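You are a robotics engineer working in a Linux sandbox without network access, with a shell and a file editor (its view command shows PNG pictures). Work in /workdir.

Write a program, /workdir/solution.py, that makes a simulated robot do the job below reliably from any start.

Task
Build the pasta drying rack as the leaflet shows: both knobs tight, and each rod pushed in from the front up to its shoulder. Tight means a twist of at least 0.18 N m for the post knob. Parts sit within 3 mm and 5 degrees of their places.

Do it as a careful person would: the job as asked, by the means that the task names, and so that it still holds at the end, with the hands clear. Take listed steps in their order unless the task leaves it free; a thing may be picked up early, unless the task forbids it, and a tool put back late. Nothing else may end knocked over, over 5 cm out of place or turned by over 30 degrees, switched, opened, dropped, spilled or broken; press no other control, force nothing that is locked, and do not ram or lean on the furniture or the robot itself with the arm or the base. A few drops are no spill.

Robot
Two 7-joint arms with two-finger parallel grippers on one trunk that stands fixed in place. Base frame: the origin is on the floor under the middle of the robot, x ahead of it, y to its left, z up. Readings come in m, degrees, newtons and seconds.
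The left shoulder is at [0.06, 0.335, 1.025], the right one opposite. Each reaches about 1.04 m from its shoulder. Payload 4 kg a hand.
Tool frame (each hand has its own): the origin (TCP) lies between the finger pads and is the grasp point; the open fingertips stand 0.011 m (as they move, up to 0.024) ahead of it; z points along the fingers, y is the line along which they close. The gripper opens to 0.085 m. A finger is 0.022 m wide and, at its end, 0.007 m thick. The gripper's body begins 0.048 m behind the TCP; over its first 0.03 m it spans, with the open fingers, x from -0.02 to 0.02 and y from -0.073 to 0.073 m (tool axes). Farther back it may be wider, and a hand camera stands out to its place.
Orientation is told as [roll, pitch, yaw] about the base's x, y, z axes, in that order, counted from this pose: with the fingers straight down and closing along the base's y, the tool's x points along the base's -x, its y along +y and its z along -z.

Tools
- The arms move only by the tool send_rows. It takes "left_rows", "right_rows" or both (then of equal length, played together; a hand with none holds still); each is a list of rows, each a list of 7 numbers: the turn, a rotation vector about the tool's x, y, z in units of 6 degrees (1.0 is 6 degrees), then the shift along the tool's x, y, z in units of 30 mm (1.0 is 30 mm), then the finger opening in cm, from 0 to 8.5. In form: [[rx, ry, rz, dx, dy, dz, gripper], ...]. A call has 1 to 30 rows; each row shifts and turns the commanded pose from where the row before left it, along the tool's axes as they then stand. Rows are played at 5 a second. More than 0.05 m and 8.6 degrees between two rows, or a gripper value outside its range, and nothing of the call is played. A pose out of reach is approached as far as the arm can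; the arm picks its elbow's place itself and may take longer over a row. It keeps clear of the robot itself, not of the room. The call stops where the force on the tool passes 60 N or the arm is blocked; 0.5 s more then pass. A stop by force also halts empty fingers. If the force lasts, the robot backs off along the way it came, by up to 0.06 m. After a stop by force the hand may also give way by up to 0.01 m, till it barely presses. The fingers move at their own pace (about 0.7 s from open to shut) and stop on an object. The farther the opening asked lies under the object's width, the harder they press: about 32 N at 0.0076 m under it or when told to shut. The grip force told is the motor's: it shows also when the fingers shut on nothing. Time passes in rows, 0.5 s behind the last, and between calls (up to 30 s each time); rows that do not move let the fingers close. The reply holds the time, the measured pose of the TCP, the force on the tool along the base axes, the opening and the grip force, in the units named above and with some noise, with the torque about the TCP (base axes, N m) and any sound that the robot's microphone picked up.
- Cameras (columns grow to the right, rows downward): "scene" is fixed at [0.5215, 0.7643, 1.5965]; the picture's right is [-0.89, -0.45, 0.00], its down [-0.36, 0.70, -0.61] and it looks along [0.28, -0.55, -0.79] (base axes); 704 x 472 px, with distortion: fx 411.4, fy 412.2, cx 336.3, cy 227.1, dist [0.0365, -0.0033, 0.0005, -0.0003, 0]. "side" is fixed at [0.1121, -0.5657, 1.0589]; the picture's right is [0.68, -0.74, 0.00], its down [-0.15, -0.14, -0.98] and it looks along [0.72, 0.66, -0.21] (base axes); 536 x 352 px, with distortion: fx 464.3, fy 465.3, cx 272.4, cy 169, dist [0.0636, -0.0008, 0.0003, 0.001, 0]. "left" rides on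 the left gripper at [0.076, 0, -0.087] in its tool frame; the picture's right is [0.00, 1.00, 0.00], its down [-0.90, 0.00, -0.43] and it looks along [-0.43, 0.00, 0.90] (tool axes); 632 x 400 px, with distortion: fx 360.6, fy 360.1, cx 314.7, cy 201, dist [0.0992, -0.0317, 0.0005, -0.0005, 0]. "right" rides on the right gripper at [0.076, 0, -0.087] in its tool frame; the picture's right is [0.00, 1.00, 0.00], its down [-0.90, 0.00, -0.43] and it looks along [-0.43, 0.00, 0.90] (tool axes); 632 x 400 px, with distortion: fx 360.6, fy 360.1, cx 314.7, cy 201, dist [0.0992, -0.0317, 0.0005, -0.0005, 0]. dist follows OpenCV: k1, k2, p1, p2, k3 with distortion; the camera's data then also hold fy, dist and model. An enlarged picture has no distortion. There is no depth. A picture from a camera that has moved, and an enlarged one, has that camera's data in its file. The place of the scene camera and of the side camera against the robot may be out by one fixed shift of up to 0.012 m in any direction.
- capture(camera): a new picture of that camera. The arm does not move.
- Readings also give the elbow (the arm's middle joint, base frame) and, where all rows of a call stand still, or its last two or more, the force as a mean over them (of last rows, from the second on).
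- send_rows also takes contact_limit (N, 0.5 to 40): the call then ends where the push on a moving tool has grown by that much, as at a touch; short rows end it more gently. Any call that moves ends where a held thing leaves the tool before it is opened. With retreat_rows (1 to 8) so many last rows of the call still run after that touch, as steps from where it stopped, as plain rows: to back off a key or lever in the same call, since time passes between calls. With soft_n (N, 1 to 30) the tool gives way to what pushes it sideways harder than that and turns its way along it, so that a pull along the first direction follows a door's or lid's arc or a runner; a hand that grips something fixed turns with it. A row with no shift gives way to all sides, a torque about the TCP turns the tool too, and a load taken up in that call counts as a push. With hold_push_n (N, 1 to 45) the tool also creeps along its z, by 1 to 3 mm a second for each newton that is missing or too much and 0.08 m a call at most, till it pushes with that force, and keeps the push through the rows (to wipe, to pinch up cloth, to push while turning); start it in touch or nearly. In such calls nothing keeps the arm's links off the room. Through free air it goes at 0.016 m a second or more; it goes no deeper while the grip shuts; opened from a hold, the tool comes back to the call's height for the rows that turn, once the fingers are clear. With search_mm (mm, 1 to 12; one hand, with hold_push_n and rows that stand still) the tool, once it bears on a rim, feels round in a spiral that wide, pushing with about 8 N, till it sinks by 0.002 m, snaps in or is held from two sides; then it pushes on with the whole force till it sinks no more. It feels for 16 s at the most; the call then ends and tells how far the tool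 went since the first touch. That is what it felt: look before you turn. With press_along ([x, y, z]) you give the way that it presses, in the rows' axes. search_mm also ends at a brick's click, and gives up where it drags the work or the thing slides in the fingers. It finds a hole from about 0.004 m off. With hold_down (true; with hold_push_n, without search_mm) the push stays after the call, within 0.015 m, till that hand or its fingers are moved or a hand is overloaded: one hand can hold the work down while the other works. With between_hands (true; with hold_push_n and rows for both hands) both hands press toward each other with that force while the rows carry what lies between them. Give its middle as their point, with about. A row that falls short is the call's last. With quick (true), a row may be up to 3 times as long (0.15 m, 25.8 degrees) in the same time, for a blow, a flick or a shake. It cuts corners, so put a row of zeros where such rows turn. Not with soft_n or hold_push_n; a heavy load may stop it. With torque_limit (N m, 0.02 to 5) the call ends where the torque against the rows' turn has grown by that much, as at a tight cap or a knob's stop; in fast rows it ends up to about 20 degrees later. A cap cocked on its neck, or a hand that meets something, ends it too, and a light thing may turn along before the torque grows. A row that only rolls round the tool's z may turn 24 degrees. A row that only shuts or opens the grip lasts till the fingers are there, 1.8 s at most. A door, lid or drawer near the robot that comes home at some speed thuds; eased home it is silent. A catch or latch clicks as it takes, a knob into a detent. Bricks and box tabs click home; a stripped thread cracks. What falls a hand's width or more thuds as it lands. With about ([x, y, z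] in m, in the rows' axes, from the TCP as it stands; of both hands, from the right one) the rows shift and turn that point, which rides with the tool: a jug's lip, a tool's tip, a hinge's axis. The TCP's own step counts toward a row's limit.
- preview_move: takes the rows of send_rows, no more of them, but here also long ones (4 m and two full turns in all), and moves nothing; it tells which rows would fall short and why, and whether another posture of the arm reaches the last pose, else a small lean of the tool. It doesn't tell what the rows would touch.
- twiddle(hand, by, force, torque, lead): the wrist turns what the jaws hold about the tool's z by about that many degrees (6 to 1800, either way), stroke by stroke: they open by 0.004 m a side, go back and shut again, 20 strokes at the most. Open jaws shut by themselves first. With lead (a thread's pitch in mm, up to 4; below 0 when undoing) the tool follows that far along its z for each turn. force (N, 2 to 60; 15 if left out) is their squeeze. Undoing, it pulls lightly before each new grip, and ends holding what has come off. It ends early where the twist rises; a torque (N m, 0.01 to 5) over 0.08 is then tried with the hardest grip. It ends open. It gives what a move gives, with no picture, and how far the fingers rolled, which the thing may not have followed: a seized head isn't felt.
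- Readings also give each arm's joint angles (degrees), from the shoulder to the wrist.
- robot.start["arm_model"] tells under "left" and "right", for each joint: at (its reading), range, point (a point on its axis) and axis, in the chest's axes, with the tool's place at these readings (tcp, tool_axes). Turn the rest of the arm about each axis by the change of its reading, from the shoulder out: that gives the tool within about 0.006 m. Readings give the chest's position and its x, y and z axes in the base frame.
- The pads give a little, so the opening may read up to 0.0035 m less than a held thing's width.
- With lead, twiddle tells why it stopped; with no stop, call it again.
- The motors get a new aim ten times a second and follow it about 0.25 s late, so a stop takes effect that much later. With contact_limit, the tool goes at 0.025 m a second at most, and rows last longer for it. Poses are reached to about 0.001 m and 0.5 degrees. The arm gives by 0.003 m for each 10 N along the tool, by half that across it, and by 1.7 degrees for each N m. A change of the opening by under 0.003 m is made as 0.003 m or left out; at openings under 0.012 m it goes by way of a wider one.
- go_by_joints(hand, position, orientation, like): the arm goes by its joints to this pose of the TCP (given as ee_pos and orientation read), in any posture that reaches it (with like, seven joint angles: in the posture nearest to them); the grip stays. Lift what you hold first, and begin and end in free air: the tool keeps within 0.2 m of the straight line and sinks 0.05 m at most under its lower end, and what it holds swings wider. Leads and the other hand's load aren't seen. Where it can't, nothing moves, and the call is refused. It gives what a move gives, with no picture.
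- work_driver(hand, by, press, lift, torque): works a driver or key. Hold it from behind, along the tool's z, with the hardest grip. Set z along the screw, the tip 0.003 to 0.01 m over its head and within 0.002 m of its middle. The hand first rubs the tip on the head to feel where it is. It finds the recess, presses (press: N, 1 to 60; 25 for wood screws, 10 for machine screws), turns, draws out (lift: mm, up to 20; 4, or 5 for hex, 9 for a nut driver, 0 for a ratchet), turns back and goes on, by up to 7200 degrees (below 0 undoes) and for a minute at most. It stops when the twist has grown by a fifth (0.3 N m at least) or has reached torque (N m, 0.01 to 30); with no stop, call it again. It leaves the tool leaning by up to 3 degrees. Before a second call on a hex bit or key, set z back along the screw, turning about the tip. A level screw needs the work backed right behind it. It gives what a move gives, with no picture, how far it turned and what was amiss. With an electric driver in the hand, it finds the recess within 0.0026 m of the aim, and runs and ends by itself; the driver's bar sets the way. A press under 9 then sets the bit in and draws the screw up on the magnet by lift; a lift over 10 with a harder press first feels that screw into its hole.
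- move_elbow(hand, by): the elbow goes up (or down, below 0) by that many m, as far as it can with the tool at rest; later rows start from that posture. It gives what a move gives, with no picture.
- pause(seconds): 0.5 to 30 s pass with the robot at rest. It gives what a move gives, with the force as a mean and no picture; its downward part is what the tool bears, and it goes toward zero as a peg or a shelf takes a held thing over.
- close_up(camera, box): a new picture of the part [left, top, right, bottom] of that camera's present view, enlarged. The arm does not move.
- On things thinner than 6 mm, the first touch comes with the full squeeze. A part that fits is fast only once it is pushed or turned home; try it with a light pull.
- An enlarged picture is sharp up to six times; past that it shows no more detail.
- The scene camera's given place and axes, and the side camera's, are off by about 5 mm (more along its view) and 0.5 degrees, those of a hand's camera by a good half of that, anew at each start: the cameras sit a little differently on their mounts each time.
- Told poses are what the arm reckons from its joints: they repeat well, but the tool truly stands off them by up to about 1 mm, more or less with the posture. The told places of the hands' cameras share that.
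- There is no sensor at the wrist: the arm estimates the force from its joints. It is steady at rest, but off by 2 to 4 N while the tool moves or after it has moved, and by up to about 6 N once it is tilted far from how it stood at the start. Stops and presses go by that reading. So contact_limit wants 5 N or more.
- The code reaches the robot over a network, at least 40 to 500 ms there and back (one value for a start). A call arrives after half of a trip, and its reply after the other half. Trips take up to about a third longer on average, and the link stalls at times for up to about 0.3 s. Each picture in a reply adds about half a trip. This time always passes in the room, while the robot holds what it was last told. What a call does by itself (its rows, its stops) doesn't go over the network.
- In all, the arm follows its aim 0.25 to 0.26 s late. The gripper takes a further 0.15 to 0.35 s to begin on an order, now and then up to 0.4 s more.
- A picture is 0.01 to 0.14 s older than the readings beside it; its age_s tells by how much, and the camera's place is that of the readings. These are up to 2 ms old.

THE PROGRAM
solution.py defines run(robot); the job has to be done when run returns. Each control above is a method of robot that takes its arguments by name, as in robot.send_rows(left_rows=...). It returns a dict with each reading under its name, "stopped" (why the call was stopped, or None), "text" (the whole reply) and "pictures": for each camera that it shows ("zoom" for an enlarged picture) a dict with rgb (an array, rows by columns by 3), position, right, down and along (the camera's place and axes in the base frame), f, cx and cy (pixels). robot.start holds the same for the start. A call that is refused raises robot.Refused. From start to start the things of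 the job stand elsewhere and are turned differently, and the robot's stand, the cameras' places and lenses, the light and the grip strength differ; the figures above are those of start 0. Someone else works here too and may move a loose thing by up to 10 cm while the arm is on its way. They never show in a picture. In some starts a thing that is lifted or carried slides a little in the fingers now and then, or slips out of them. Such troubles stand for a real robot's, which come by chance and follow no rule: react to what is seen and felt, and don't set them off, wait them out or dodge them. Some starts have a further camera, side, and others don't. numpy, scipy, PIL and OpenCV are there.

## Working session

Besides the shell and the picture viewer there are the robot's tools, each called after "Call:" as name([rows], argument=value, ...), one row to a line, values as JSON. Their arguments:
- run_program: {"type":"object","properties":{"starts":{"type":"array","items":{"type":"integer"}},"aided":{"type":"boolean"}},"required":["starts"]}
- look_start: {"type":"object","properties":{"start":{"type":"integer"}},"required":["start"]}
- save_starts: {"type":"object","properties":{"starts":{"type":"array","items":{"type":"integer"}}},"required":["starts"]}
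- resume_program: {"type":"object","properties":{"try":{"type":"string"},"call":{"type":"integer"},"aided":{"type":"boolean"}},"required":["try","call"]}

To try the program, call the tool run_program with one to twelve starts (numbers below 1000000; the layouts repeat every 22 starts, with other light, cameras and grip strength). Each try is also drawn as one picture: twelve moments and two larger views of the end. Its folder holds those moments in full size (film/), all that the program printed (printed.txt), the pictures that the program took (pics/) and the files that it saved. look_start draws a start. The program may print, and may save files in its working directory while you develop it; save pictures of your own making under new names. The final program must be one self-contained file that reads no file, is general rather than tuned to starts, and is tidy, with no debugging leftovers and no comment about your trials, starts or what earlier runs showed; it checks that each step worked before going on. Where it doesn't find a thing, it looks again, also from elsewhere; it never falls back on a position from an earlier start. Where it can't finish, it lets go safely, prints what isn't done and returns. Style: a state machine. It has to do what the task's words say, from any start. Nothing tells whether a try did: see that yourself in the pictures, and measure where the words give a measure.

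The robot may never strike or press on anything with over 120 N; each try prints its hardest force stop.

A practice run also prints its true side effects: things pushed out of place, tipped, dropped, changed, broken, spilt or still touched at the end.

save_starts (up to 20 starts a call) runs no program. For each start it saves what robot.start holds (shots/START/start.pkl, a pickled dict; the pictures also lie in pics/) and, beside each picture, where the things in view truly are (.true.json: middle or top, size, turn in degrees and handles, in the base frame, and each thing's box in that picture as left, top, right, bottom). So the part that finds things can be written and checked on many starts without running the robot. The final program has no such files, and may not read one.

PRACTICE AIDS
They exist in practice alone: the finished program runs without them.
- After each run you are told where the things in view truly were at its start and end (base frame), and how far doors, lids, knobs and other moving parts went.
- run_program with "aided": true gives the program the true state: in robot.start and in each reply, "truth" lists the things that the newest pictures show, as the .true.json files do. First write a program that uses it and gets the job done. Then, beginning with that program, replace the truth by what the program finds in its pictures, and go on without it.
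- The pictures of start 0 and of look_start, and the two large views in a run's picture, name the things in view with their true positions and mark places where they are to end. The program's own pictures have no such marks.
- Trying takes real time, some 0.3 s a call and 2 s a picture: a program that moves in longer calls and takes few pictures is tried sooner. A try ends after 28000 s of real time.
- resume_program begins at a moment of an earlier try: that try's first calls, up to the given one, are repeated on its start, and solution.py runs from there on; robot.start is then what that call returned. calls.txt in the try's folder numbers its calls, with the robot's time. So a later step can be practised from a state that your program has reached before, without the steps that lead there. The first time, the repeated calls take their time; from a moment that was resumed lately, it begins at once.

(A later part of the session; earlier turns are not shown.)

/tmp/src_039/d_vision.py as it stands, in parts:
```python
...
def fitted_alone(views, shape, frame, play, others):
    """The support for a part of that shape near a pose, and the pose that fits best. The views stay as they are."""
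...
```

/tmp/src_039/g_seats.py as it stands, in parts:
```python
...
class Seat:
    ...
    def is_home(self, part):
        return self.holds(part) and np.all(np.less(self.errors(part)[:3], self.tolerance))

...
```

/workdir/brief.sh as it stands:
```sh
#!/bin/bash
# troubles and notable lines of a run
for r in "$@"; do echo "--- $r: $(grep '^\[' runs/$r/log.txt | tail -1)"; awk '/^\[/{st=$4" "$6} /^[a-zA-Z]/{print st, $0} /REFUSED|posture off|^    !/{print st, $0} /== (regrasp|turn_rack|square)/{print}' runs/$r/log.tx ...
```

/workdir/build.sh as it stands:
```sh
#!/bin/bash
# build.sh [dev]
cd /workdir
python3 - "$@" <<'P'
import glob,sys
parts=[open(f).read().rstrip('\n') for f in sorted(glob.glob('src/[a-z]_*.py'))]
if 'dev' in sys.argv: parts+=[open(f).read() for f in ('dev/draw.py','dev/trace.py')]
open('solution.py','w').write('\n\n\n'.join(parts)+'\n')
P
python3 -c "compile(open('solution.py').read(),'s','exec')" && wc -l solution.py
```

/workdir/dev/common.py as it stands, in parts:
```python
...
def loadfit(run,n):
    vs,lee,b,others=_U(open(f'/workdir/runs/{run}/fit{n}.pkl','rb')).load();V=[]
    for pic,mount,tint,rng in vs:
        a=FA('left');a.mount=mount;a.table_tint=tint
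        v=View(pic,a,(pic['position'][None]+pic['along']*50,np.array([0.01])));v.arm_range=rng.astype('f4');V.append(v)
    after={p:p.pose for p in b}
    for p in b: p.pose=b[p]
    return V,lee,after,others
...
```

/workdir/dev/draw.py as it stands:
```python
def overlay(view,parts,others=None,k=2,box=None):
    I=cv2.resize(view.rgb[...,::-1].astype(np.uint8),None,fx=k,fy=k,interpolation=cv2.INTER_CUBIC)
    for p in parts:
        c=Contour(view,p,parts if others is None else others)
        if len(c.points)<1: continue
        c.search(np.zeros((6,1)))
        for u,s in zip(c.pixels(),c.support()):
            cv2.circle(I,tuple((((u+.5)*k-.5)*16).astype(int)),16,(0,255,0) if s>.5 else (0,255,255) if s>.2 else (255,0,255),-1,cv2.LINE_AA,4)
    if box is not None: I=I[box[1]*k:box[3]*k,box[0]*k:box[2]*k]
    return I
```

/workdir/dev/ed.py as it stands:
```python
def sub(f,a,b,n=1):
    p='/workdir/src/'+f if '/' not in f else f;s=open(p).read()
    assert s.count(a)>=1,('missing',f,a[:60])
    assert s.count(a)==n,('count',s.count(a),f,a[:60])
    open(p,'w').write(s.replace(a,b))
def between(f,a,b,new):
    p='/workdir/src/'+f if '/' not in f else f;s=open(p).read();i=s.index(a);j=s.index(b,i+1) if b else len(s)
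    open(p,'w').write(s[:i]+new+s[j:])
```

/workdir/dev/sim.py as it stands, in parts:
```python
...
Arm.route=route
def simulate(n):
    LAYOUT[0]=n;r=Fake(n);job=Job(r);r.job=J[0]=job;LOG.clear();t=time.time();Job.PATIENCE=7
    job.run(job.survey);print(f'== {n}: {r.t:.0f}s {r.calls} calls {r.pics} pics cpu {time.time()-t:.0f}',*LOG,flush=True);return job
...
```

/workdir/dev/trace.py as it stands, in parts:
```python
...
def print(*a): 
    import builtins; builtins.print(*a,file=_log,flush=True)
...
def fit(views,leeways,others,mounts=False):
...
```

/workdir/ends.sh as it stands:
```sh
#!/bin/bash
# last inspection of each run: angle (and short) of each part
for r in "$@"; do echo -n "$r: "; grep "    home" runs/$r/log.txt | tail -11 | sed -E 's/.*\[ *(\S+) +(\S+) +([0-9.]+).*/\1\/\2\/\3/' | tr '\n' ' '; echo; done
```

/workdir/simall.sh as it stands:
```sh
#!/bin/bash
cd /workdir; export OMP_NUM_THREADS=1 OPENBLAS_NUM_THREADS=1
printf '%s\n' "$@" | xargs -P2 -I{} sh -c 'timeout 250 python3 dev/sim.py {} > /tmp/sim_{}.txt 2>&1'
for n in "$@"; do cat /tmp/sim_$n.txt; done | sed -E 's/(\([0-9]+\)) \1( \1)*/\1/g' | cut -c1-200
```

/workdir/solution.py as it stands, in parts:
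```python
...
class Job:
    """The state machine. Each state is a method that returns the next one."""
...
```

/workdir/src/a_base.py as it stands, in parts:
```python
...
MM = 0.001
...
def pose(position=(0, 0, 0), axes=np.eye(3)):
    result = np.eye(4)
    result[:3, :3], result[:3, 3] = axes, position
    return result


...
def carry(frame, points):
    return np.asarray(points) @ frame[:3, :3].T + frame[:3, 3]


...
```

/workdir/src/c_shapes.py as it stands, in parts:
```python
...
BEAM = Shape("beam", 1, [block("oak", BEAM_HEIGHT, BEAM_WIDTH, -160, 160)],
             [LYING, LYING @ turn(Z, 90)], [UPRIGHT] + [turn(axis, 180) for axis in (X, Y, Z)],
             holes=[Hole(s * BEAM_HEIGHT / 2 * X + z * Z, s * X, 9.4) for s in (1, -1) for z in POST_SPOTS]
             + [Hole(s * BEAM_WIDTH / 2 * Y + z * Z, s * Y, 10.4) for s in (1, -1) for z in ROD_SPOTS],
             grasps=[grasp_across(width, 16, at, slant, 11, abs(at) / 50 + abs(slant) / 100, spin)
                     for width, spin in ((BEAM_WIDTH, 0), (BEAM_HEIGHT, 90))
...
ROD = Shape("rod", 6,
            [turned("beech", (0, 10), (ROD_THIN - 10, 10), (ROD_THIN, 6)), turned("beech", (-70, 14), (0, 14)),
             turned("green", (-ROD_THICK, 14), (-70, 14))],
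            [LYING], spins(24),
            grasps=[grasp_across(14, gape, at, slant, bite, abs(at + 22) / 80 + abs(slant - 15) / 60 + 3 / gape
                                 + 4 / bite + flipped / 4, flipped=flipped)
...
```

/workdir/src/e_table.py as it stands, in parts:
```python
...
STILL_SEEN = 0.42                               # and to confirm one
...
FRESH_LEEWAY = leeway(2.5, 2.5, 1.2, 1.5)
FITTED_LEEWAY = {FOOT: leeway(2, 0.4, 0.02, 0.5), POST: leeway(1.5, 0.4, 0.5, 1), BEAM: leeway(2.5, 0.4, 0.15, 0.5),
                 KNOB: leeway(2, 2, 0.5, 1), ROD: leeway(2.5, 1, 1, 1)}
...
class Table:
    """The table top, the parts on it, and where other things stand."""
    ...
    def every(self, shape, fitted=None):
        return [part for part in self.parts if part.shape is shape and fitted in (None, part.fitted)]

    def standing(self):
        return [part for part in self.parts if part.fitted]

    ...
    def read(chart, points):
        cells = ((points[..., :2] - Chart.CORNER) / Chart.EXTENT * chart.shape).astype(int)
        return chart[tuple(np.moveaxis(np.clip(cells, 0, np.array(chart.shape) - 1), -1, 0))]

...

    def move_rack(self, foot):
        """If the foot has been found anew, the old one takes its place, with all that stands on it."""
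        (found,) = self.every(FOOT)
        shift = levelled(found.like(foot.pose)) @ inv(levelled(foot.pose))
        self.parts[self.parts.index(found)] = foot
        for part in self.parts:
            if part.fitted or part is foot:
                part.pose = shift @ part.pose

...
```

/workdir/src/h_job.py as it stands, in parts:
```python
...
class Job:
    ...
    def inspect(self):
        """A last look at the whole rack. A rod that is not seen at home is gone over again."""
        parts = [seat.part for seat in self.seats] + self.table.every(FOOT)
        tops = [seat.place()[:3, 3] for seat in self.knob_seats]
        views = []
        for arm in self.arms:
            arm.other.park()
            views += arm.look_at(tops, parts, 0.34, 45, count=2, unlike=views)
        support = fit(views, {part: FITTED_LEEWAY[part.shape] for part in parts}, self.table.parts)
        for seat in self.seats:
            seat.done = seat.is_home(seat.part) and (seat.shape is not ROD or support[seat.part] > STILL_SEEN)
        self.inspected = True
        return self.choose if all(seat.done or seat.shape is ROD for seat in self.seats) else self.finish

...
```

```bash
cd /workdir && head -80 runs/041_start70400/log.txt | cut -c1-200
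```

```text
[2193s cpu 2] #107 call 1134 == inspect 
    fit1 post 0.92/1.2 | post 0.92/1.3 | beam 0.75/3.0 | knob 0.84/0.7 | knob 0.01/0.2 | rod 0.60/3.1 | rod 0.51/1.7 | rod 0.58/1.5 | rod 0.40/2.1 | rod 0.56/4.1 | rod 0.06/1.2 | foot 0.84/0.8
    home right post True [-0.3  0.8  0.2]
    home left post True [-0.7  0.6  0.1]
    home beam True [0.3 0.6 0.4 0.3 0.2]
    home right knob True [-0.5  0.4  0.3]
    home left knob True [-0.   2.2  0.7]
    home rod 1 True [1.2 1.7 3.5]
    home rod 2 True [-0.8  1.1  2.8]
    home rod 3 True [-0.8  1.3  3.3]
    home rod 4 True [-0.1  1.1  2.6]
    home rod 5 False [1.8 1.3 2.6]
    home rod 6 True [-3.2  1.9  2.2]
[2231s cpu 4] #108 call 1148 == verify rod 4
    fit2 rod 0.60 [-1.  -0.4 -3.6] [-0.1  0.7 -0.1] | beam 0.64 [0.2 0.2 0.2] [-0.   0.   0.1]
    home rod 4 False [1.2 4.7 2. ]
    fit3 rod 0.49 [-10.2  -1.4   3.7] [ 0.3 -1.1 -0. ] | beam 0.82 [-0.6 -0.6 -0.2] [0. 0. 0.]
    home rod 4 False [10.8  1.2  3.1]
rod 4: the rod does not sit in its place
[2265s cpu 4] #109 call 1159 == recover rod 4
    fit4 rod rest 0.77 [-1.   0.9 -2.4] [-0.2  0.2 -0.3] | rod 0.46 [-3.1  0.9 -0.9] [ 0.  -0.   0.4]
    fit5 rod rest 0.77 [-0.1  0.1 -2.3] [-0.1  0.1 -0. ] | rod 0.46 [-3.4  0.9 -0.9] [ 0.  -0.   0.3]
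[2294s cpu 6] #110 call 1177 == pick rod 4
    begin left cost 0.14 idx 22 [ -0.  40. -14.  60. -15.  50. -14.] [ 770.3  142.5 1043.7]
    fit6 rod rest 0.58 [ 0.8  0.9 -0.3] [0.  0.  0.5] | rod 0.44 [-3.6  0.9 -0. ] [-0.   0.   0.3]
    home rod 4 False [10.8  1.2  3.1]
    take left cost 1.66 at [ 16.1   0.  -75.9] z [-9.4  0.   3.4] open 27
    gap 0.014 29.5
[2309s cpu 6] #111 call 1186 == release rod 4
[2312s cpu 6] #112 call 1188 == verify rod 4
    fit7 rod 0.45 [-0.7 -0.8 -0.2] [ 0.1 -0.6 -0.8] | beam 0.80 [-0.3  1.5 -0.1] [ 0.   0.  -0.1]
    home rod 4 True [-0.7  1.   0.6]
[2312s cpu 7] #113 call 1190 == verify rod 5
    fit8 rod 0.56 [-0.5  1.4  0.1] [-0.1  0.2 -0.1] | beam 0.78 [-0.2  0.3 -0. ] [ 0. -0. -0.]
    home rod 5 True [1.4 1.  2.3]
[2312s cpu 7] #114 call 1192 == verify rod 6
    fit9 rod 0.01 [-0. -0.  0.] [-0.  0.  0.] | beam 0.80 [-0.   0.2 -0. ] [ 0. -0.  0.]
    fit10 rod 0.14 [-1.1  6.7 11.4] [ 0.1 -0.4  1.8] | beam 0.88 [ 0.5 -1.3 -0.1] [0. 0. 0.]
rod 6: the rod does not sit in its place
[2340s cpu 8] #115 call 1204 == recover rod 6
    fit11 rod rest 0.76 [-0.5 -0.8 -2.4] [-0.2  0.1 -0.6] | rod 0.02 [-0.4  0.4 -0. ] [-0.  0. -0.]
    adopted []
    adopted []
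    adopted []
    adopted [('rod', array([802.2,  -8.2, 765.4]))]
    fit12 rod rest 0.80 [ 0.1 -0.  -1.5] [-0.1  0.3 -0.1] | rod 0.90 [ 0.5  0.1 -0.7] [-0.  -0.2  0. ]
[2466s cpu 36] #116 call 1257 == pick rod 6
    begin left cost 0.91 idx 0 [  28.   54.  -12.   83.   98.   29. -112.] [746.4  -2.6 846.4]
    fit13 rod rest 0.77 [-1.1 -0.3 -0. ] [ 0.  -0.  -0.1] | rod 0.92 [-0.3  0.4  0.3] [0.  0.  0.1]
    home rod 6 False [123.3 214.5  16.7]
    take left cost 2.21 at [ 15.3   0.  -34.8] z [-7.7  0.   6.4] open 27
    gap 0.014 29.7
    load14 0.86 [-1.5  0.2  3.9] [-0.1 -1.7  0.1]
[2497s cpu 36] #117 call 1267 == bring rod 6
    begin left cost 0.47 idx 23 [ 25.  36. -16.  85.  58.  33. -92.] [690.1  11.6 992.4]
[2503s cpu 37] #118 call 1269 == line_up rod 6
    load15 0.82 [ 1.5 -0.4 -3.6] [ 0.1  1.9 -0. ]
    fit16 rod 0.80 [0.4 0.  0.4] [ 0.  -0.1 -0.1] | beam 0.79 [ 0.8 -1.3 -0.2] [-0.  -0.   0.2]
[2522s cpu 38] #119 call 1279 == insert rod 6
    fit17 rod 0.79 [ 0.3  0.  -0.3] [-0.   0.1  0.2] | beam 0.57 [ 0.2 -1.4 -0. ] [ 0.  -0.   0.1]
    glance [117.    1.5   0.2]
    fit18 rod 0.77 [ 0.3 -0.  -0.2] [-0.   0.1  0.2] | beam 0.70 [ 1.1 -0.1 -0.2] [ 0.1  0.  -0. ]
    glance [90.   0.6  0.2]
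    fit19 rod 0.71 [ 0.8 -0.4  0.3] [ 0.  -0.1 -0.2] | beam 0.71 [ 0.3 -0.1 -0. ] [ 0.  0. -0.]
    glance [46.3  1.1  0.3]
    fit20 rod 0.71 [ 1.1 -0.4 -0.9] [-0.1  0.7  0.2] | beam 0.76 [ 0.3  0.1 -0.2] [-0. -0.  0.]
    glance [10.1  0.8  0.8]
[2540s cpu 39] #120 call 1296 == release rod 6
[2544s cpu 39] #121 call 1298 == verify rod 6
    fit21 rod 0.73 [-1.7 -1.1 -0.4] [ 0.3 -2.7 -0.2] | beam 0.77 [ 0.2 -0.3 -0.1] [-0. -0.  0.]
    home rod 6 True [0.7 1.4 2.6]
[2544s cpu 39] #122 call 1300 == inspect 
    fit22 post 0.90/0.6 | post 0.91/0.1 | beam 0.69/0.2 | knob 0.80/0.2 | knob 0.01/0.2 | rod 0.80/7.7 | rod 0.51/1.8 | rod 0.61/3.1 | rod 0.51/2.1 | rod 0.56/2.0 | rod 0.83/1.0 | foot 0.93/0.1
    home right post True [-0.3  0.1  0.1]
    home left post True [-0.6  0.6  0.2]
    home beam True [-0.1  0.6  0.3  0.1 -0.2]
    home right knob True [-0.2  0.9  0.1]
    home left knob True [0.2 2.5 0.7]
    home rod 1 False [9.  1.8 3.5]
    home rod 2 True [1.2 0.6 2.8]
```

View /workdir/runs/041_start70400/film.png

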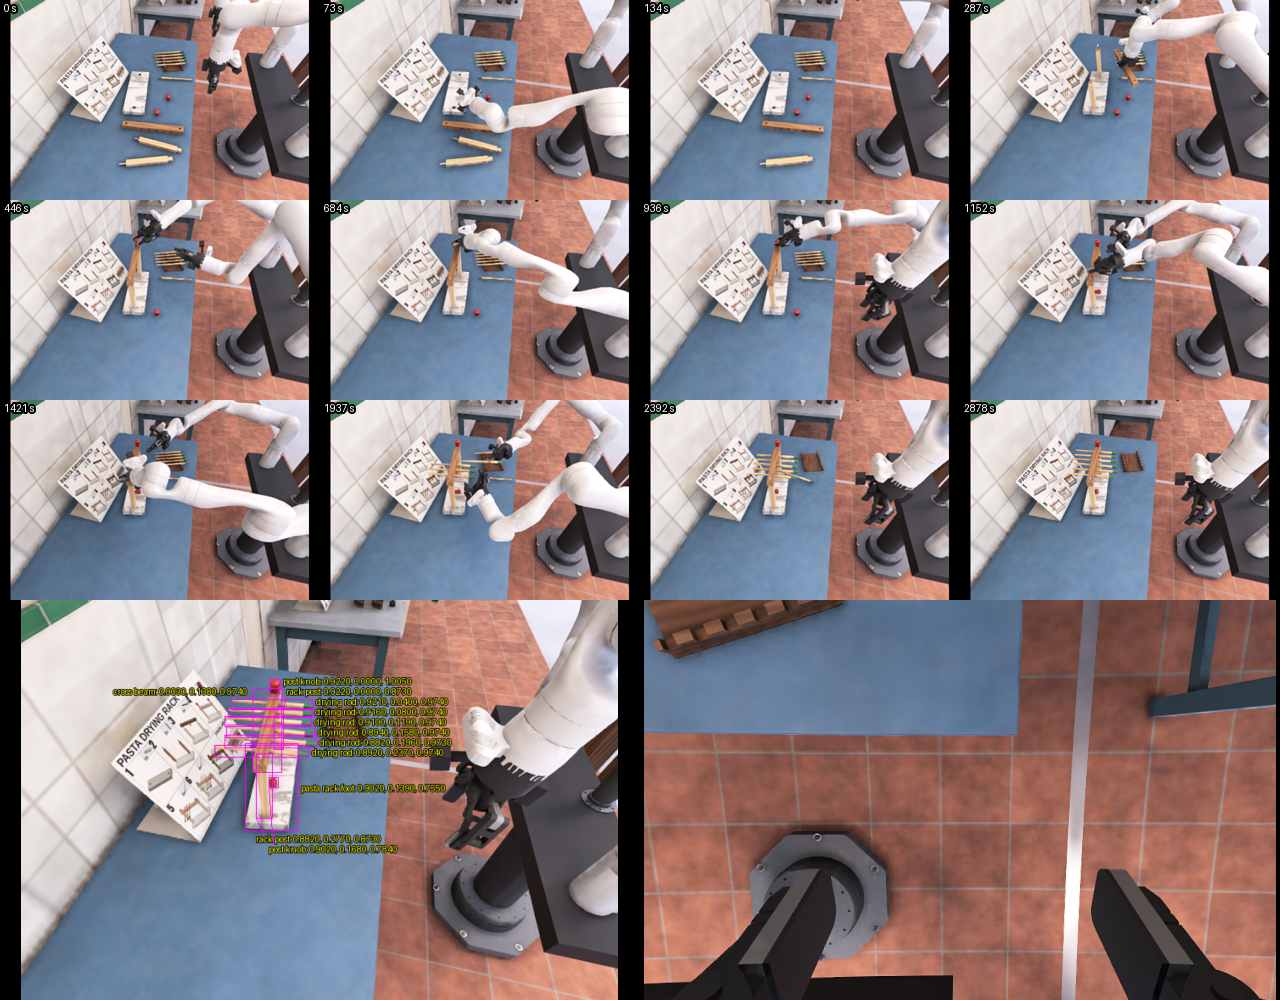

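```bash
cd /workdir && sed -n '80,200p' runs/041_start70400/log.txt | grep -E "==|fit.*post|lean|^[A-Za-z]|home rod" | cut -c1-220 | tail -50; for r in runs/03[89]_* runs/040_*; do grep -E "fit[0-9]+ post.*foot" $r/log.txt | grep knob | tail -1 | sed -E 's/\/[0-9.]+//g; s/ \| / /g; s/(post|beam|knob|rod|foot) //g'; done
```

```text
    home rod 2 True [1.2 0.6 2.8]
    home rod 3 False [2.6 1.1 3.6]
    home rod 4 False [2.7 0.8 2.6]
    home rod 5 False [2.6 0.6 2.8]
    home rod 6 True [0.5 0.5 2.7]
[2585s cpu 41] #123 call 1316 == verify rod 1
    home rod 1 False [7.  2.  3.7]
    home rod 1 False [9.4 1.7 3.6]
rod 1: the rod does not sit in its place
[2622s cpu 42] #124 call 1328 == recover rod 1
[2654s cpu 44] #125 call 1347 == pick rod 1
    home rod 1 False [10.2  2.6  3.2]
[2672s cpu 44] #126 call 1357 == release rod 1
[2676s cpu 44] #127 call 1359 == verify rod 1
    home rod 1 True [0.7 0.7 2. ]
[2676s cpu 44] #128 call 1361 == verify rod 3
    home rod 3 True [1.1 2.4 4.1]
[2676s cpu 45] #129 call 1363 == verify rod 4
    home rod 4 False [18.1  1.9  2.8]
rod 4: the rod does not sit in its place
[2705s cpu 46] #130 call 1375 == recover rod 4
[2735s cpu 47] #131 call 1394 == pick rod 4
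    home rod 4 False [18.6  2.5  3.3]
[2753s cpu 48] #132 call 1403 == release rod 4
[2756s cpu 48] #133 call 1405 == verify rod 4
    home rod 4 True [1.1 3.8 1.6]
[2756s cpu 48] #134 call 1407 == verify rod 5
    home rod 5 False [2.3 2.4 2.3]
    home rod 5 False [13.6  1.3  2.8]
rod 5: the rod does not sit in its place
[2782s cpu 49] #135 call 1418 == recover rod 5
[2811s cpu 50] #136 call 1436 == pick rod 5
    home rod 5 False [14.1  2.1  3.3]
[2829s cpu 51] #137 call 1445 == release rod 5
[2833s cpu 51] #138 call 1447 == verify rod 5
    home rod 5 True [1.3 3.6 2.2]
[2833s cpu 51] #139 call 1449 == inspect 
    fit42 post 0.94/0.4 | post 0.92/0.4 | beam 0.67/0.4 | knob 0.83/0.1 | knob 0.01/0.1 | rod 0.84/1.7 | rod 0.52/0.6 | rod 0.61/4.6 | rod 0.84/3.0 | rod 0.81/3.0 | rod 0.81/0.7 | foot 0.92/0.4
    home rod 1 True [1.6 0.8 2.7]
    home rod 2 False [2.4 1.  2.8]
    home rod 3 False [4.2 1.3 3.2]
    home rod 4 True [0.6 1.1 2.7]
    home rod 5 True [0.9 1.3 3.6]
    home rod 6 True [1.  0.9 2.8]
[2866s cpu 53] #140 call 1462 == finish 
Not done: left knob, rod 2, rod 3.
    fit127 0.85 0.91 0.71 0.79 0.78 0.87 0.87 0.88 0.87 0.87 0.85 0.87
    fit103 0.94 0.85 0.79 0.83 0.80 0.89 0.90 0.89 0.86 0.86 0.86 0.95
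    fit99 0.89 0.93 0.70 0.80 0.78 0.80 0.84 0.81 0.83 0.85 0.84 0.92
    fit95 0.90 0.92 0.66 0.81 0.82 0.83 0.82 0.84 0.85 0.84 0.86 0.93
    fit97 0.90 0.92 0.66 0.81 0.81 0.82 0.83 0.86 0.85 0.86 0.85 0.86
    fit99 0.92 0.88 0.77 0.83 0.80 0.87 0.88 0.89 0.88 0.85 0.82 0.94
    fit92 0.93 0.90 0.69 0.80 0.81 0.83 0.82 0.81 0.83 0.83 0.83 0.95
    fit93 0.93 0.94 0.71 0.76 0.84 0.85 0.85 0.85 0.87 0.87 0.87 0.97
    fit100 0.93 0.93 0.78 0.79 0.83 0.87 0.87 0.87 0.86 0.87 0.86 0.94
    fit92 0.90 0.92 0.64 0.83 0.78 0.81 0.84 0.85 0.86 0.87 0.83 0.90
    fit98 0.94 0.90 0.73 0.75 0.75 0.87 0.82 0.86 0.83 0.84 0.84 0.92
    fit99 0.93 0.92 0.76 0.75 0.83 0.85 0.82 0.85 0.85 0.83 0.83 0.93
    fit90 0.86 0.87 0.72 0.74 0.84 0.87 0.88 0.87 0.88 0.87 0.86 0.92
    fit92 0.90 0.92 0.65 0.80 0.71 0.78 0.83 0.82 0.83 0.84 0.81 0.92
    fit94 0.93 0.88 0.75 0.76 0.80 0.86 0.83 0.84 0.85 0.85 0.85 0.91
    fit104 0.91 0.92 0.66 0.80 0.83 0.85 0.86 0.88 0.87 0.87 0.86 0.86
    fit91 0.89 0.89 0.71 0.72 0.81 0.85 0.88 0.88 0.86 0.85 0.82 0.91
    fit91 0.91 0.92 0.71 0.77 0.85 0.85 0.85 0.85 0.86 0.85 0.86 0.96
    fit97 0.88 0.92 0.74 0.81 0.86 0.88 0.87 0.87 0.88 0.87 0.87 0.92
    fit110 0.89 0.91 0.65 0.84 0.77 0.83 0.84 0.84 0.85 0.82 0.82 0.91
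    fit103 0.94 0.91 0.76 0.73 0.77 0.85 0.83 0.83 0.82 0.83 0.84 0.79
    fit94 0.93 0.91 0.68 0.79 0.83 0.80 0.80 0.80 0.82 0.83 0.80 0.92
    fit100 0.89 0.90 0.67 0.77 0.83 0.80 0.76 0.78 0.78 0.78 0.81 0.94
```

```bash
cd /workdir && python3 - <<'P'
exec(open('/workdir/dev/ed.py').read())
sub('e_table.py','''    def move_rack(self, foot):''','''    def gauge(self, views, rod):
        """Finds a rod of the rack even if it has come a long way out of its hole."""
        others, best, start = [part for part in self.standing() if part is not rod], 0.0, rod.pose
        for short in (0, 7, 14, 21, 30, 40, 52, 66):
            if best < 0.74:
                support, frame = fitted_alone(views, ROD, start @ pose(-short * MM * Z), FRESH_LEEWAY, others)
                if support > best + 0.04:
                    best, rod.pose = support, frame if short else start

    def move_rack(self, foot):''')
sub('h_job.py','''        support = fit(views, {part: FITTED_LEEWAY[part.shape] for part in parts}, self.table.parts)
        for seat in self.seats:
            seat.done = seat.is_home(seat.part) and (seat.shape is not ROD or support[seat.part] > STILL_SEEN)
''','''        for rod in self.table.every(ROD, fitted=True):
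            self.table.gauge(views, rod)
        support = fit(views, {part: FITTED_LEEWAY[part.shape] for part in parts}, self.table.parts)
        for seat in self.seats:
            seat.done = support[seat.part] > STILL_SEEN and seat.is_home(seat.part)
''')
P
cat > dev/t_gauge.py <<'P'
exec(open('/workdir/dev/common.py').read())
for spec in sys.argv[1:]:
    run,n=spec.split(':');V,lee,after,others=loadfit(run,int(n))
    t=Table(0.74);t.parts=others;t0=time.time()
    for p in lee:
        if p.shape is ROD: t.gauge(V,p)
    s=fit(V,lee,others);beam=[p for p in lee if p.shape is BEAM][0]
    print(spec,*[f'{s[p]:.2f}/{-carry(inv(beam.pose),p.pose[:3,3])[1]*1e3-15:.1f}' for p in lee if p.shape is ROD],f'{time.time()-t0:.1f}s')
P
python3 dev/t_gauge.py 041_start70400:1 041_start70400:22 041_start70400:42 040_start70400:110
```

```text
041_start70400:1 0.84/9.6 0.84/17.7 0.83/11.8 0.87/32.4 0.83/13.8 0.06/-3.4 3.4s
041_start70400:22 0.83/9.6 0.82/17.7 0.85/11.9 0.83/18.4 0.85/13.7 0.83/0.5 2.4s
041_start70400:42 0.84/1.6 0.83/17.7 0.82/11.7 0.84/0.6 0.81/0.9 0.81/1.0 2.1s
040_start70400:110 0.83/0.8 0.84/0.7 0.84/0.7 0.85/0.5 0.82/0.7 0.82/0.7 1.8s
```

```bash
cd /workdir && ./simall.sh 0 8 && ./build.sh dev && cat >> solution.py <<'P'
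_choose=Job.choose
def choose(self):
    s=_choose(self)
    return self.plumb if s==self.finish and not self.visits[None,"plumb"] else s
Job.choose=choose
P
```

```text
Traceback (most recent call last):
  File "/workdir/dev/sim.py", line 90, in <module>
    for n in sys.argv[1:]: simulate(int(n))
                           ~~~~~~~~^^^^^^^^
  File "/workdir/dev/sim.py", line 83, in simulate
    job.run(job.survey);print(f'== {n}: {r.t:.0f}s {r.calls} calls {r.pics} pics cpu {time.time()-t:.0f}',*LOG,flush=True);return job
    ~~~~~~~^^^^^^^^^^^^
  File "/workdir/src/h_job.py", line 42, in run
    state = state()
  File "/workdir/src/h_job.py", line 192, in inspect
    self.table.gauge(views, rod)
    ~~~~~~~~~~~~~~~~^^^^^^^^^^^^
  File "/workdir/src/e_table.py", line 139, in gauge
    support, frame = fitted_alone(views, ROD, start @ pose(-short * MM * Z), FRESH_LEEWAY, others)
                     ~~~~~~~~~~~~^^^^^^^^^^^^^^^^^^^^^^^^^^^^^^^^^^^^^^^^^^^^^^^^^^^^^^^^^^^^^^^^^
  File "/workdir/src/d_vision.py", line 223, in fitted_alone
    part, nudges = Part(shape, frame), [view.nudge for view in views]
                                        ^^^^^^^^^^
AttributeError: 'types.SimpleNamespace' object has no attribute 'nudge'
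Traceback (most recent call last):
  File "/workdir/dev/sim.py", line 90, in <module>
    for n in sys.argv[1:]: simulate(int(n))
                           ~~~~~~~~^^^^^^^^
  File "/workdir/dev/sim.py", line 83, in simulate
    job.run(job.survey);print(f'== {n}: {r.t:.0f}s {r.calls} calls {r.pics} pics cpu {time.time()-t:.0f}',*LOG,flush=True);return job
    ~~~~~~~^^^^^^^^^^^^
  File "/workdir/src/h_job.py", line 42, in run
    state = state()
  File "/workdir/src/h_job.py", line 192, in inspect
    self.table.gauge(views, rod)
    ~~~~~~~~~~~~~~~~^^^^^^^^^^^^
  File "/workdir/src/e_table.py", line 139, in gauge
    support, frame = fitted_alone(views, ROD, start @ pose(-short * MM * Z), FRESH_LEEWAY, others)
                     ~~~~~~~~~~~~^^^^^^^^^^^^^^^^^^^^^^^^^^^^^^^^^^^^^^^^^^^^^^^^^^^^^^^^^^^^^^^^^
  File "/workdir/src/d_vision.py", line 223, in fitted_alone
    part, nudges = Part(shape, frame), [view.nudge for view in views]
                                        ^^^^^^^^^^
AttributeError: 'types.SimpleNamespace' object has no attribute 'nudge'
2057 solution.py
```

```bash
cd /workdir && sed -i 's/^def simulate/Table.gauge=lambda *a:None\ndef simulate/' dev/sim.py && ./simall.sh 0 8; tail -8 solution.py
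```

```text
== 0: 1367s 728 calls 169 pics cpu 14 pL1.4 pL2.1 bL0.5 hand_over bR1.9 kR5.5 (40) kL3.9 (90) ! (90) rR2.1 rR2.0 rR2.0 rR2.0 rR2.0 rL1.9 put_down rR2.3
== 8: 1106s 509 calls 165 pics cpu 26 pL1.3 pL1.0 bR1.6 kR3.1 (120) kL3.3 (120) ! (120) rR1.1 rR1.1 ! ! ! ! ! ! rR1.1 rR1.1 rR1.1 ! ! ! rR1.8
    if robot is not None: job.arms[0].readings.update({k:v for k,v in robot.start.items() if k.startswith(('left_','right_','time'))})
    _J[0]=job;return name,job

_choose=Job.choose
def choose(self):
    s=_choose(self)
    return self.plumb if s==self.finish and not self.visits[None,"plumb"] else s
Job.choose=choose
```

Call:
run_program(starts=[88,110,86,87,132,73])

```text
start 88: the program ran to its end; ended at 1855 s after 988 calls; force stops 0; side effects: none; picture: runs/042_start88/film.png
truly, at the start (base frame, m): pasta rack foot middle [0.902, 0.139, 0.755], turned -82.0 degrees; rack post middle [0.719, 0.459, 0.752], turned -94.0 degrees; rack post middle [0.75, 0.552, 0.752], turned -72.0 degrees; cross beam middle [0.753, 0.372, 0.754], turned -175.0 degrees; drying rod middle [0.686, -0.034, 0.747], turned 97.0 degrees; drying rod middle [0.724, -0.163, 0.764], turned -72.0 degrees; drying rod middle [0.735, -0.197, 0.764], turned -72.0 degrees; drying rod middle [0.746, -0.232, 0.764], turned -72.0 degrees; drying rod middle [0.757, -0.266, 0.764], turned -72.0 degrees; drying rod middle [0.768, -0.3, 0.764], turned -72.0 degrees; post knob middle [0.704, 0.153, 0.757], turned -125.0 degrees; post knob middle [0.75, 0.277, 0.757], turned -91.0 degrees
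truly, at the end (base frame, m): pasta rack foot middle [0.902, 0.139, 0.755], turned -82.0 degrees; rack post middle [0.922, 0.001, 0.873], turned -83.0 degrees; rack post middle [0.882, 0.278, 0.873], turned -85.0 degrees; cross beam middle [0.902, 0.14, 0.974], turned 99.0 degrees; drying rod middle [0.921, 0.042, 0.974], turned -81.0 degrees; drying rod middle [0.891, 0.24, 0.974], turned 83.0 degrees; drying rod middle [0.897, 0.2, 0.974], turned 83.0 degrees; drying rod middle [0.903, 0.16, 0.974], turned 83.0 degrees; drying rod middle [0.909, 0.121, 0.974], turned 83.0 degrees; drying rod middle [0.915, 0.081, 0.974], turned 83.0 degrees; post knob middle [0.922, 0.001, 1.005], turned 175.0 degrees; post knob middle [0.882, 0.278, 1.005], turned -68.0 degrees

start 110: the program ran to its end; ended at 2177 s after 1132 calls; force stops 0; side effects: none; picture: runs/042_start110/film.png
truly, at the start (base frame, m): pasta rack foot middle [0.902, 0.139, 0.755], turned -82.0 degrees; rack post middle [0.719, 0.459, 0.752], turned -94.0 degrees; rack post middle [0.75, 0.552, 0.752], turned -72.0 degrees; cross beam middle [0.753, 0.372, 0.754], turned -175.0 degrees; drying rod middle [0.686, -0.034, 0.747], turned 97.0 degrees; drying rod middle [0.724, -0.163, 0.764], turned -72.0 degrees; drying rod middle [0.735, -0.197, 0.764], turned -72.0 degrees; drying rod middle [0.746, -0.232, 0.764], turned -72.0 degrees; drying rod middle [0.757, -0.266, 0.764], turned -72.0 degrees; drying rod middle [0.768, -0.3, 0.764], turned -72.0 degrees; post knob middle [0.704, 0.153, 0.757], turned -125.0 degrees; post knob middle [0.75, 0.277, 0.757], turned -91.0 degrees
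truly, at the end (base frame, m): pasta rack foot middle [0.902, 0.139, 0.755], turned -82.0 degrees; rack post middle [0.923, 0.001, 0.874], turned -85.0 degrees; rack post middle [0.882, 0.277, 0.874], turned -85.0 degrees; cross beam middle [0.902, 0.139, 0.974], turned 98.0 degrees; drying rod middle [0.921, 0.041, 0.974], turned -84.0 degrees; drying rod middle [0.892, 0.238, 0.974], turned 84.0 degrees; drying rod middle [0.898, 0.199, 0.974], turned 84.0 degrees; drying rod middle [0.904, 0.16, 0.974], turned 84.0 degrees; drying rod middle [0.909, 0.121, 0.974], turned 84.0 degrees; drying rod middle [0.915, 0.081, 0.974], turned 84.0 degrees; post knob middle [0.923, 0.001, 1.006], turned -163.0 degrees; post knob middle [0.883, 0.277, 1.005], turned -84.0 degrees

start 86: the program ran to its end; ended at 1824 s after 953 calls; force stops 0; side effects: none; picture: runs/042_start86/film.png
truly, at the start (base frame, m): pasta rack foot middle [0.72, 0.004, 0.755], turned 179.0 degrees; rack post middle [0.665, 0.357, 0.752], turned -87.0 degrees; rack post middle [0.753, 0.46, 0.752], turned -99.0 degrees; cross beam middle [0.663, 0.302, 0.754], turned 0.0 degrees; drying rod middle [0.664, -0.193, 0.764], turned -78.0 degrees; drying rod middle [0.671, -0.228, 0.764], turned -78.0 degrees; drying rod middle [0.678, -0.263, 0.764], turned -78.0 degrees; drying rod middle [0.685, -0.298, 0.764], turned -78.0 degrees; drying rod middle [0.692, -0.334, 0.764], turned -78.0 degrees; drying rod middle [0.7, -0.369, 0.764], turned -78.0 degrees; post knob middle [0.594, 0.225, 0.757], turned 38.0 degrees; post knob middle [0.559, 0.131, 0.757], turned -109.0 degrees; rod rest middle [0.677, -0.281, 0.752], turned -79.0 degrees
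truly, at the end (base frame, m): pasta rack foot middle [0.72, 0.004, 0.755], turned 179.0 degrees; rack post middle [0.86, 0.001, 0.874], turned -94.0 degrees; rack post middle [0.581, 0.007, 0.874], turned 176.0 degrees; cross beam middle [0.72, 0.004, 0.974], turned -1.0 degrees; drying rod middle [0.621, 0.01, 0.974], turned -2.0 degrees; drying rod middle [0.66, 0.009, 0.974], turned -1.0 degrees; drying rod middle [0.7, 0.009, 0.974], turned -2.0 degrees; drying rod middle [0.74, 0.008, 0.974], turned 0.0 degrees; drying rod middle [0.78, 0.008, 0.974], turned -1.0 degrees; drying rod middle [0.821, 0.007, 0.974], turned -1.0 degrees; post knob middle [0.581, 0.007, 1.005], turned 19.0 degrees; post knob middle [0.86, 0.001, 1.005], turned -75.0 degrees

start 87: the program ran to its end; ended at 1863 s after 946 calls; force stops 0; side effects: none; picture: runs/042_start87/film.png
truly, at the start (base frame, m): pasta rack foot middle [0.812, 0.138, 0.755], turned 90.0 degrees; rack post middle [0.702, 0.46, 0.752], turned -80.0 degrees; rack post middle [0.66, 0.551, 0.752], turned -93.0 degrees; cross beam middle [0.676, 0.388, 0.754], turned 180.0 degrees; drying rod middle [0.614, -0.083, 0.764], turned -72.0 degrees; drying rod middle [0.624, -0.118, 0.764], turned -72.0 degrees; drying rod middle [0.635, -0.152, 0.764], turned -72.0 degrees; drying rod middle [0.646, -0.186, 0.764], turned -72.0 degrees; drying rod middle [0.657, -0.22, 0.764], turned -72.0 degrees; drying rod middle [0.668, -0.255, 0.764], turned -72.0 degrees; post knob middle [0.701, 0.204, 0.757], turned -81.0 degrees; post knob middle [0.628, 0.106, 0.757], turned 129.0 degrees; rod rest middle [0.636, -0.17, 0.752], turned -72.0 degrees
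truly, at the end (base frame, m): pasta rack foot middle [0.812, 0.138, 0.755], turned 90.0 degrees; rack post middle [0.811, -0.003, 0.873], turned -93.0 degrees; rack post middle [0.813, 0.278, 0.873], turned -94.0 degrees; cross beam middle [0.811, 0.138, 0.974], turned 90.0 degrees; drying rod middle [0.816, 0.238, 0.974], turned -87.0 degrees; drying rod middle [0.816, 0.198, 0.974], turned -88.0 degrees; drying rod middle [0.816, 0.158, 0.974], turned -89.0 degrees; drying rod middle [0.816, 0.118, 0.974], turned -91.0 degrees; drying rod middle [0.815, 0.078, 0.974], turned -89.0 degrees; drying rod middle [0.815, 0.038, 0.974], turned -90.0 degrees; post knob middle [0.813, 0.278, 1.005], turned -134.0 degrees; post knob middle [0.811, -0.003, 1.005], turned 128.0 degrees

start 132: the program ran to its end; ended at 1739 s after 959 calls; force stops 0; side effects: none; picture: runs/042_start132/film.png
truly, at the start (base frame, m): pasta rack foot middle [0.902, 0.139, 0.755], turned -82.0 degrees; rack post middle [0.719, 0.459, 0.752], turned -94.0 degrees; rack post middle [0.75, 0.552, 0.752], turned -72.0 degrees; cross beam middle [0.753, 0.372, 0.754], turned -175.0 degrees; drying rod middle [0.686, -0.034, 0.747], turned 97.0 degrees; drying rod middle [0.724, -0.163, 0.764], turned -72.0 degrees; drying rod middle [0.735, -0.197, 0.764], turned -72.0 degrees; drying rod middle [0.746, -0.232, 0.764], turned -72.0 degrees; drying rod middle [0.757, -0.266, 0.764], turned -72.0 degrees; drying rod middle [0.768, -0.3, 0.764], turned -72.0 degrees; post knob middle [0.704, 0.153, 0.757], turned -125.0 degrees; post knob middle [0.75, 0.277, 0.757], turned -91.0 degrees; rod rest middle [0.735, -0.215, 0.752], turned -72.0 degrees
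truly, at the end (base frame, m): pasta rack foot middle [0.902, 0.139, 0.755], turned -82.0 degrees; rack post middle [0.922, 0.0, 0.873], turned -85.0 degrees; rack post middle [0.882, 0.278, 0.873], turned -85.0 degrees; cross beam middle [0.902, 0.139, 0.974], turned 99.0 degrees; drying rod middle [0.922, 0.041, 0.974], turned -81.0 degrees; drying rod middle [0.892, 0.238, 0.974], turned 83.0 degrees; drying rod middle [0.898, 0.199, 0.974], turned 83.0 degrees; drying rod middle [0.904, 0.159, 0.974], turned 83.0 degrees; drying rod middle [0.91, 0.119, 0.974], turned 83.0 degrees; drying rod middle [0.916, 0.081, 0.974], turned 83.0 degrees; post knob middle [0.922, 0.0, 1.005], turned -154.0 degrees; post knob middle [0.882, 0.278, 1.005], turned -64.0 degrees

start 73: the program ran to its end; ended at 1905 s after 878 calls; force stops 0; side effects: none; picture: runs/042_start73/film.png
truly, at the start (base frame, m): pasta rack foot middle [0.7, 0.067, 0.755], turned -72.0 degrees; rack post middle [0.618, 0.354, 0.752], turned -94.0 degrees; rack post middle [0.7, 0.432, 0.752], turned -86.0 degrees; cross beam middle [0.581, 0.292, 0.754], turned -4.0 degrees; drying rod middle [0.504, -0.156, 0.764], turned -92.0 degrees; drying rod middle [0.503, -0.192, 0.764], turned -92.0 degrees; drying rod middle [0.502, -0.228, 0.764], turned -92.0 degrees; drying rod middle [0.501, -0.264, 0.764], turned -92.0 degrees; drying rod middle [0.499, -0.3, 0.764], turned -92.0 degrees; drying rod middle [0.498, -0.336, 0.764], turned -92.0 degrees; post knob middle [0.533, 0.152, 0.757], turned -71.0 degrees; post knob middle [0.461, 0.027, 0.757], turned 7.0 degrees; rod rest middle [0.496, -0.245, 0.752], turned -92.0 degrees
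truly, at the end (base frame, m): pasta rack foot middle [0.7, 0.067, 0.755], turned -72.0 degrees; rack post middle [0.744, -0.066, 0.874], turned -164.0 degrees; rack post middle [0.656, 0.2, 0.874], turned -75.0 degrees; cross beam middle [0.7, 0.067, 0.974], turned -72.0 degrees; drying rod middle [0.673, 0.163, 0.974], turned -70.0 degrees; drying rod middle [0.685, 0.125, 0.974], turned -71.0 degrees; drying rod middle [0.698, 0.088, 0.974], turned -69.0 degrees; drying rod middle [0.71, 0.05, 0.974], turned -69.0 degrees; drying rod middle [0.723, 0.012, 0.974], turned -70.0 degrees; drying rod middle [0.736, -0.027, 0.974], turned -71.0 degrees; post knob middle [0.656, 0.2, 1.006], turned -96.0 degrees; post knob middle [0.744, -0.066, 1.005], turned -57.0 degrees; rod rest middle [0.496, -0.246, 0.752], turned -92.0 degrees
```

```bash
cd /workdir && for r in runs/042_*; do echo "$r: $(grep -E '== (inspect|plumb)|    lean' $r/log.txt | sed -E 's/.*== //; s/ +lean //' | uniq | tr '\n' ' ')"; done; ./brief.sh $(ls runs | grep ^042); ./ends.sh $(ls runs | grep ^042)
```

```text
runs/042_start110: inspect  [ 1.6  0.2 -0. ] plumb  [ 1.6  0.2 -0. ] inspect  [ 0.2  0.  -0. ] 
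runs/042_start132: inspect  [ 0.1  0.  -0. ] plumb  [ 0.1  0.  -0. ] inspect  [-0. -0.  0.] 
runs/042_start73: inspect  [-0.4 -0.1  0. ] plumb  [-0.4 -0.1  0. ] inspect  [ 0.  0. -0.] 
runs/042_start86: inspect  [ 0.1  2.4 -0. ] plumb  [ 0.1  2.4 -0. ] inspect  [ 0.  0. -0.] 
runs/042_start87: inspect  [ 0. -0. -0.] plumb  [ 0. -0. -0.] inspect  [-0.2  0.   0. ] 
runs/042_start88: inspect  [-0.4 -0.1  0. ] plumb  [-0.4 -0.1  0. ] inspect  [-0.3 -0.   0. ] 
--- 042_start110: [2165s cpu 103] #103 call 1129 == finish 
[228s cpu 31] #16 call 112 == regrasp beam
#33 468 left knob: the knob has slipped out of the left hand
#35 498 left knob: the knob is no longer where it was
[1035s cpu 50] #41 call 533 == regrasp left knob
#85 968 rod 6: the rod has slipped out of the right hand
[1920s cpu 84] #89 call 1016 == regrasp rod 6
#89 1016     REFUSED gaps [408.6 411.3] 369 [ 22.  57. -12.  60.  24.  48. 147.] [23. 20. -6. 69.  3. 44.  8.]
#89 1016 rod 6: go_by_joints was refused: it found no way there; nothing moved
[1920s cpu 85] #92 call 1016 == regrasp rod 6
#92 1016 rod 6: the rod has slipped out of the right hand
#103 1129 The rack is built.
--- 042_start132: [1728s cpu 67] #84 call 957 == finish 
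[223s cpu 31] #16 call 112 == regrasp beam
[1566s cpu 59] #74 call 871 == regrasp rod 6
#84 957 The rack is built.
--- 042_start73: [1894s cpu 101] #92 call 872 == finish 
#15 124     REFUSED gaps [569.6 487.4] 487 [ -1.  29. -10.  51.   8.  93.  -4.] [  13.   46.    0.   38.  -21.   83. -121.]
#15 124 beam: go_by_joints was refused: it found no way there; nothing moved
#17 126     REFUSED gaps [569.6 487.4] 487 [ -1.  29. -10.  51.   8.  93.  -4.] [   2.   49.  -36.   38.    8.   82. -132.]
#17 126 beam: go_by_joints was refused: it found no way there; nothing moved
#19 126     REFUSED gaps [569.6 483. ] 483 [ -1.  29. -10.  51.   8.  93.  -4.] [  23.   49.   36.   38.  -50.   90. -112.]
#19 126 beam: go_by_joints was refused: it found no way there; nothing moved
#54 547 rod 1: the rod does not sit in its place
#92 872 The rack is built.
--- 042_start86: [1818s cpu 91] #87 call 951 == finish 
#32 389     REFUSED gaps [64.9 63.2] 46 [ 54.  35.  12. 120. -85. -13.  77.] [104.  53.  46. 113. -99. -54.  64.]
#47 632     ! right send_rows ['stopped in row 4 (right hand): the force on the tool changed by as much as was asked; the commanded pose now l'] [1.4,
#47 632 rod 1: the rod does not go into its hole
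#87 951 The rack is built.
--- 042_start87: [1851s cpu 77] #86 call 942 == finish 
#4 51     REFUSED gaps [152.5  26.9] 27 [ 65.  34.  -7.  48. -93. -47.  91.] [  75.   74.    0.   60. -102.  -94.   90.]
[284s cpu 35] #16 call 117 == regrasp beam
#38 464     REFUSED gaps [241.4 428.9] 241 [ 20.  35.   3. 104.  18.   0.   9.] [-21.  10.   0.  85.  -6.  71.  22.]
#38 464 left knob: go_by_joints was refused: it found no way there; nothing moved
#86 942 The rack is built.
--- 042_start88: [1844s cpu 77] #88 call 985 == finish 
#3 46     REFUSED gaps [551.8 365.5] 366 [  7.  37. -13.  48. -17.   8.  26.] [ 31.  76. -10.  50. -52. -58.  47.]
#3 46 right post: go_by_joints was refused: it found no way there; nothing moved
#10 67 left post: the post has slipped out of the left hand
#15 134     ! left send_rows ['stopped in row 4 (left hand): the force on the tool changed by as much as was asked; the commanded pose now li'] [1.2, 
#15 134     ! left send_rows ['the left tool went since the first touch: [0.0015, 0.0006, -0.0002]'] [-2.6, 0.0, 9.4]
[336s cpu 40] #20 call 154 == regrasp beam
[1663s cpu 68] #78 call 901 == regrasp rod 6
#88 985 The rack is built.
042_start110: 0.1/0.3/0.1 -0.2/0.5/0.2 -0./0.8/0.2 -0.4/0.8/0.4 -0.6/0.7/0.3 1.2/0.8/2.6 0.5/0.7/2.6 0.5/0.6/2.6 0.5/0.6/2.5 0.5/0.6/2.5 0.4/1./2.6 
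042_start132: 0.1/0.4/0.1 -0.3/0.6/0.1 -0.2/0.3/0.3 -0.2/0.7/0.1 -0.4/0.5/0.3 0.8/0.6/2.6 0.7/0.5/2.6 0.7/0.6/2.6 0.6/0.8/2.6 0.5/0.5/2.6 0.5/0.4/2.3 
042_start73: -0.2/0.7/0.2 0./0.7/0. -0.3/0.5/0.2 0.1/1./0.1 -0.5/0.8/0.2 1./0.7/2.7 1.4/0.7/2.6 1./0.7/3.3 1./0.8/3.3 0.8/1./3.2 0.6/1./2.6 
042_start86: -0.1/0.6/0.4 -0.3/0.8/0. -0.1/0.6/0.2 -0.4/0.9/0.1 -0.2/1./0.1 0.8/0.8/2.6 0.4/0.8/2.6 0.6/0.9/2.6 0.6/0.9/3.1 0.3/0.9/2.9 0.5/1.1/2.7 
042_start87: -0.7/0.7/0.2 -0./0.7/0.1 -0.3/0.8/0.1 -0.1/1.1/0.7 -0.8/0.3/0.6 1.4/0.9/3.1 1.3/0.7/3.4 1./0.7/2.9 0.8/0.6/3. 0.5/0.6/2.9 0.7/0.4/3.1 
042_start88: -0.1/0.1/0.1 -0.2/0.8/0. -0.1/0.5/0.3 -0.3/1./0.4 -0.4/0.7/0.2 0.6/0.8/2.6 0.8/0.6/2.6 0.6/0.6/2.6 0.7/0.6/2.6 0.6/0.7/2.6 0.5/0.6/2.7 
```

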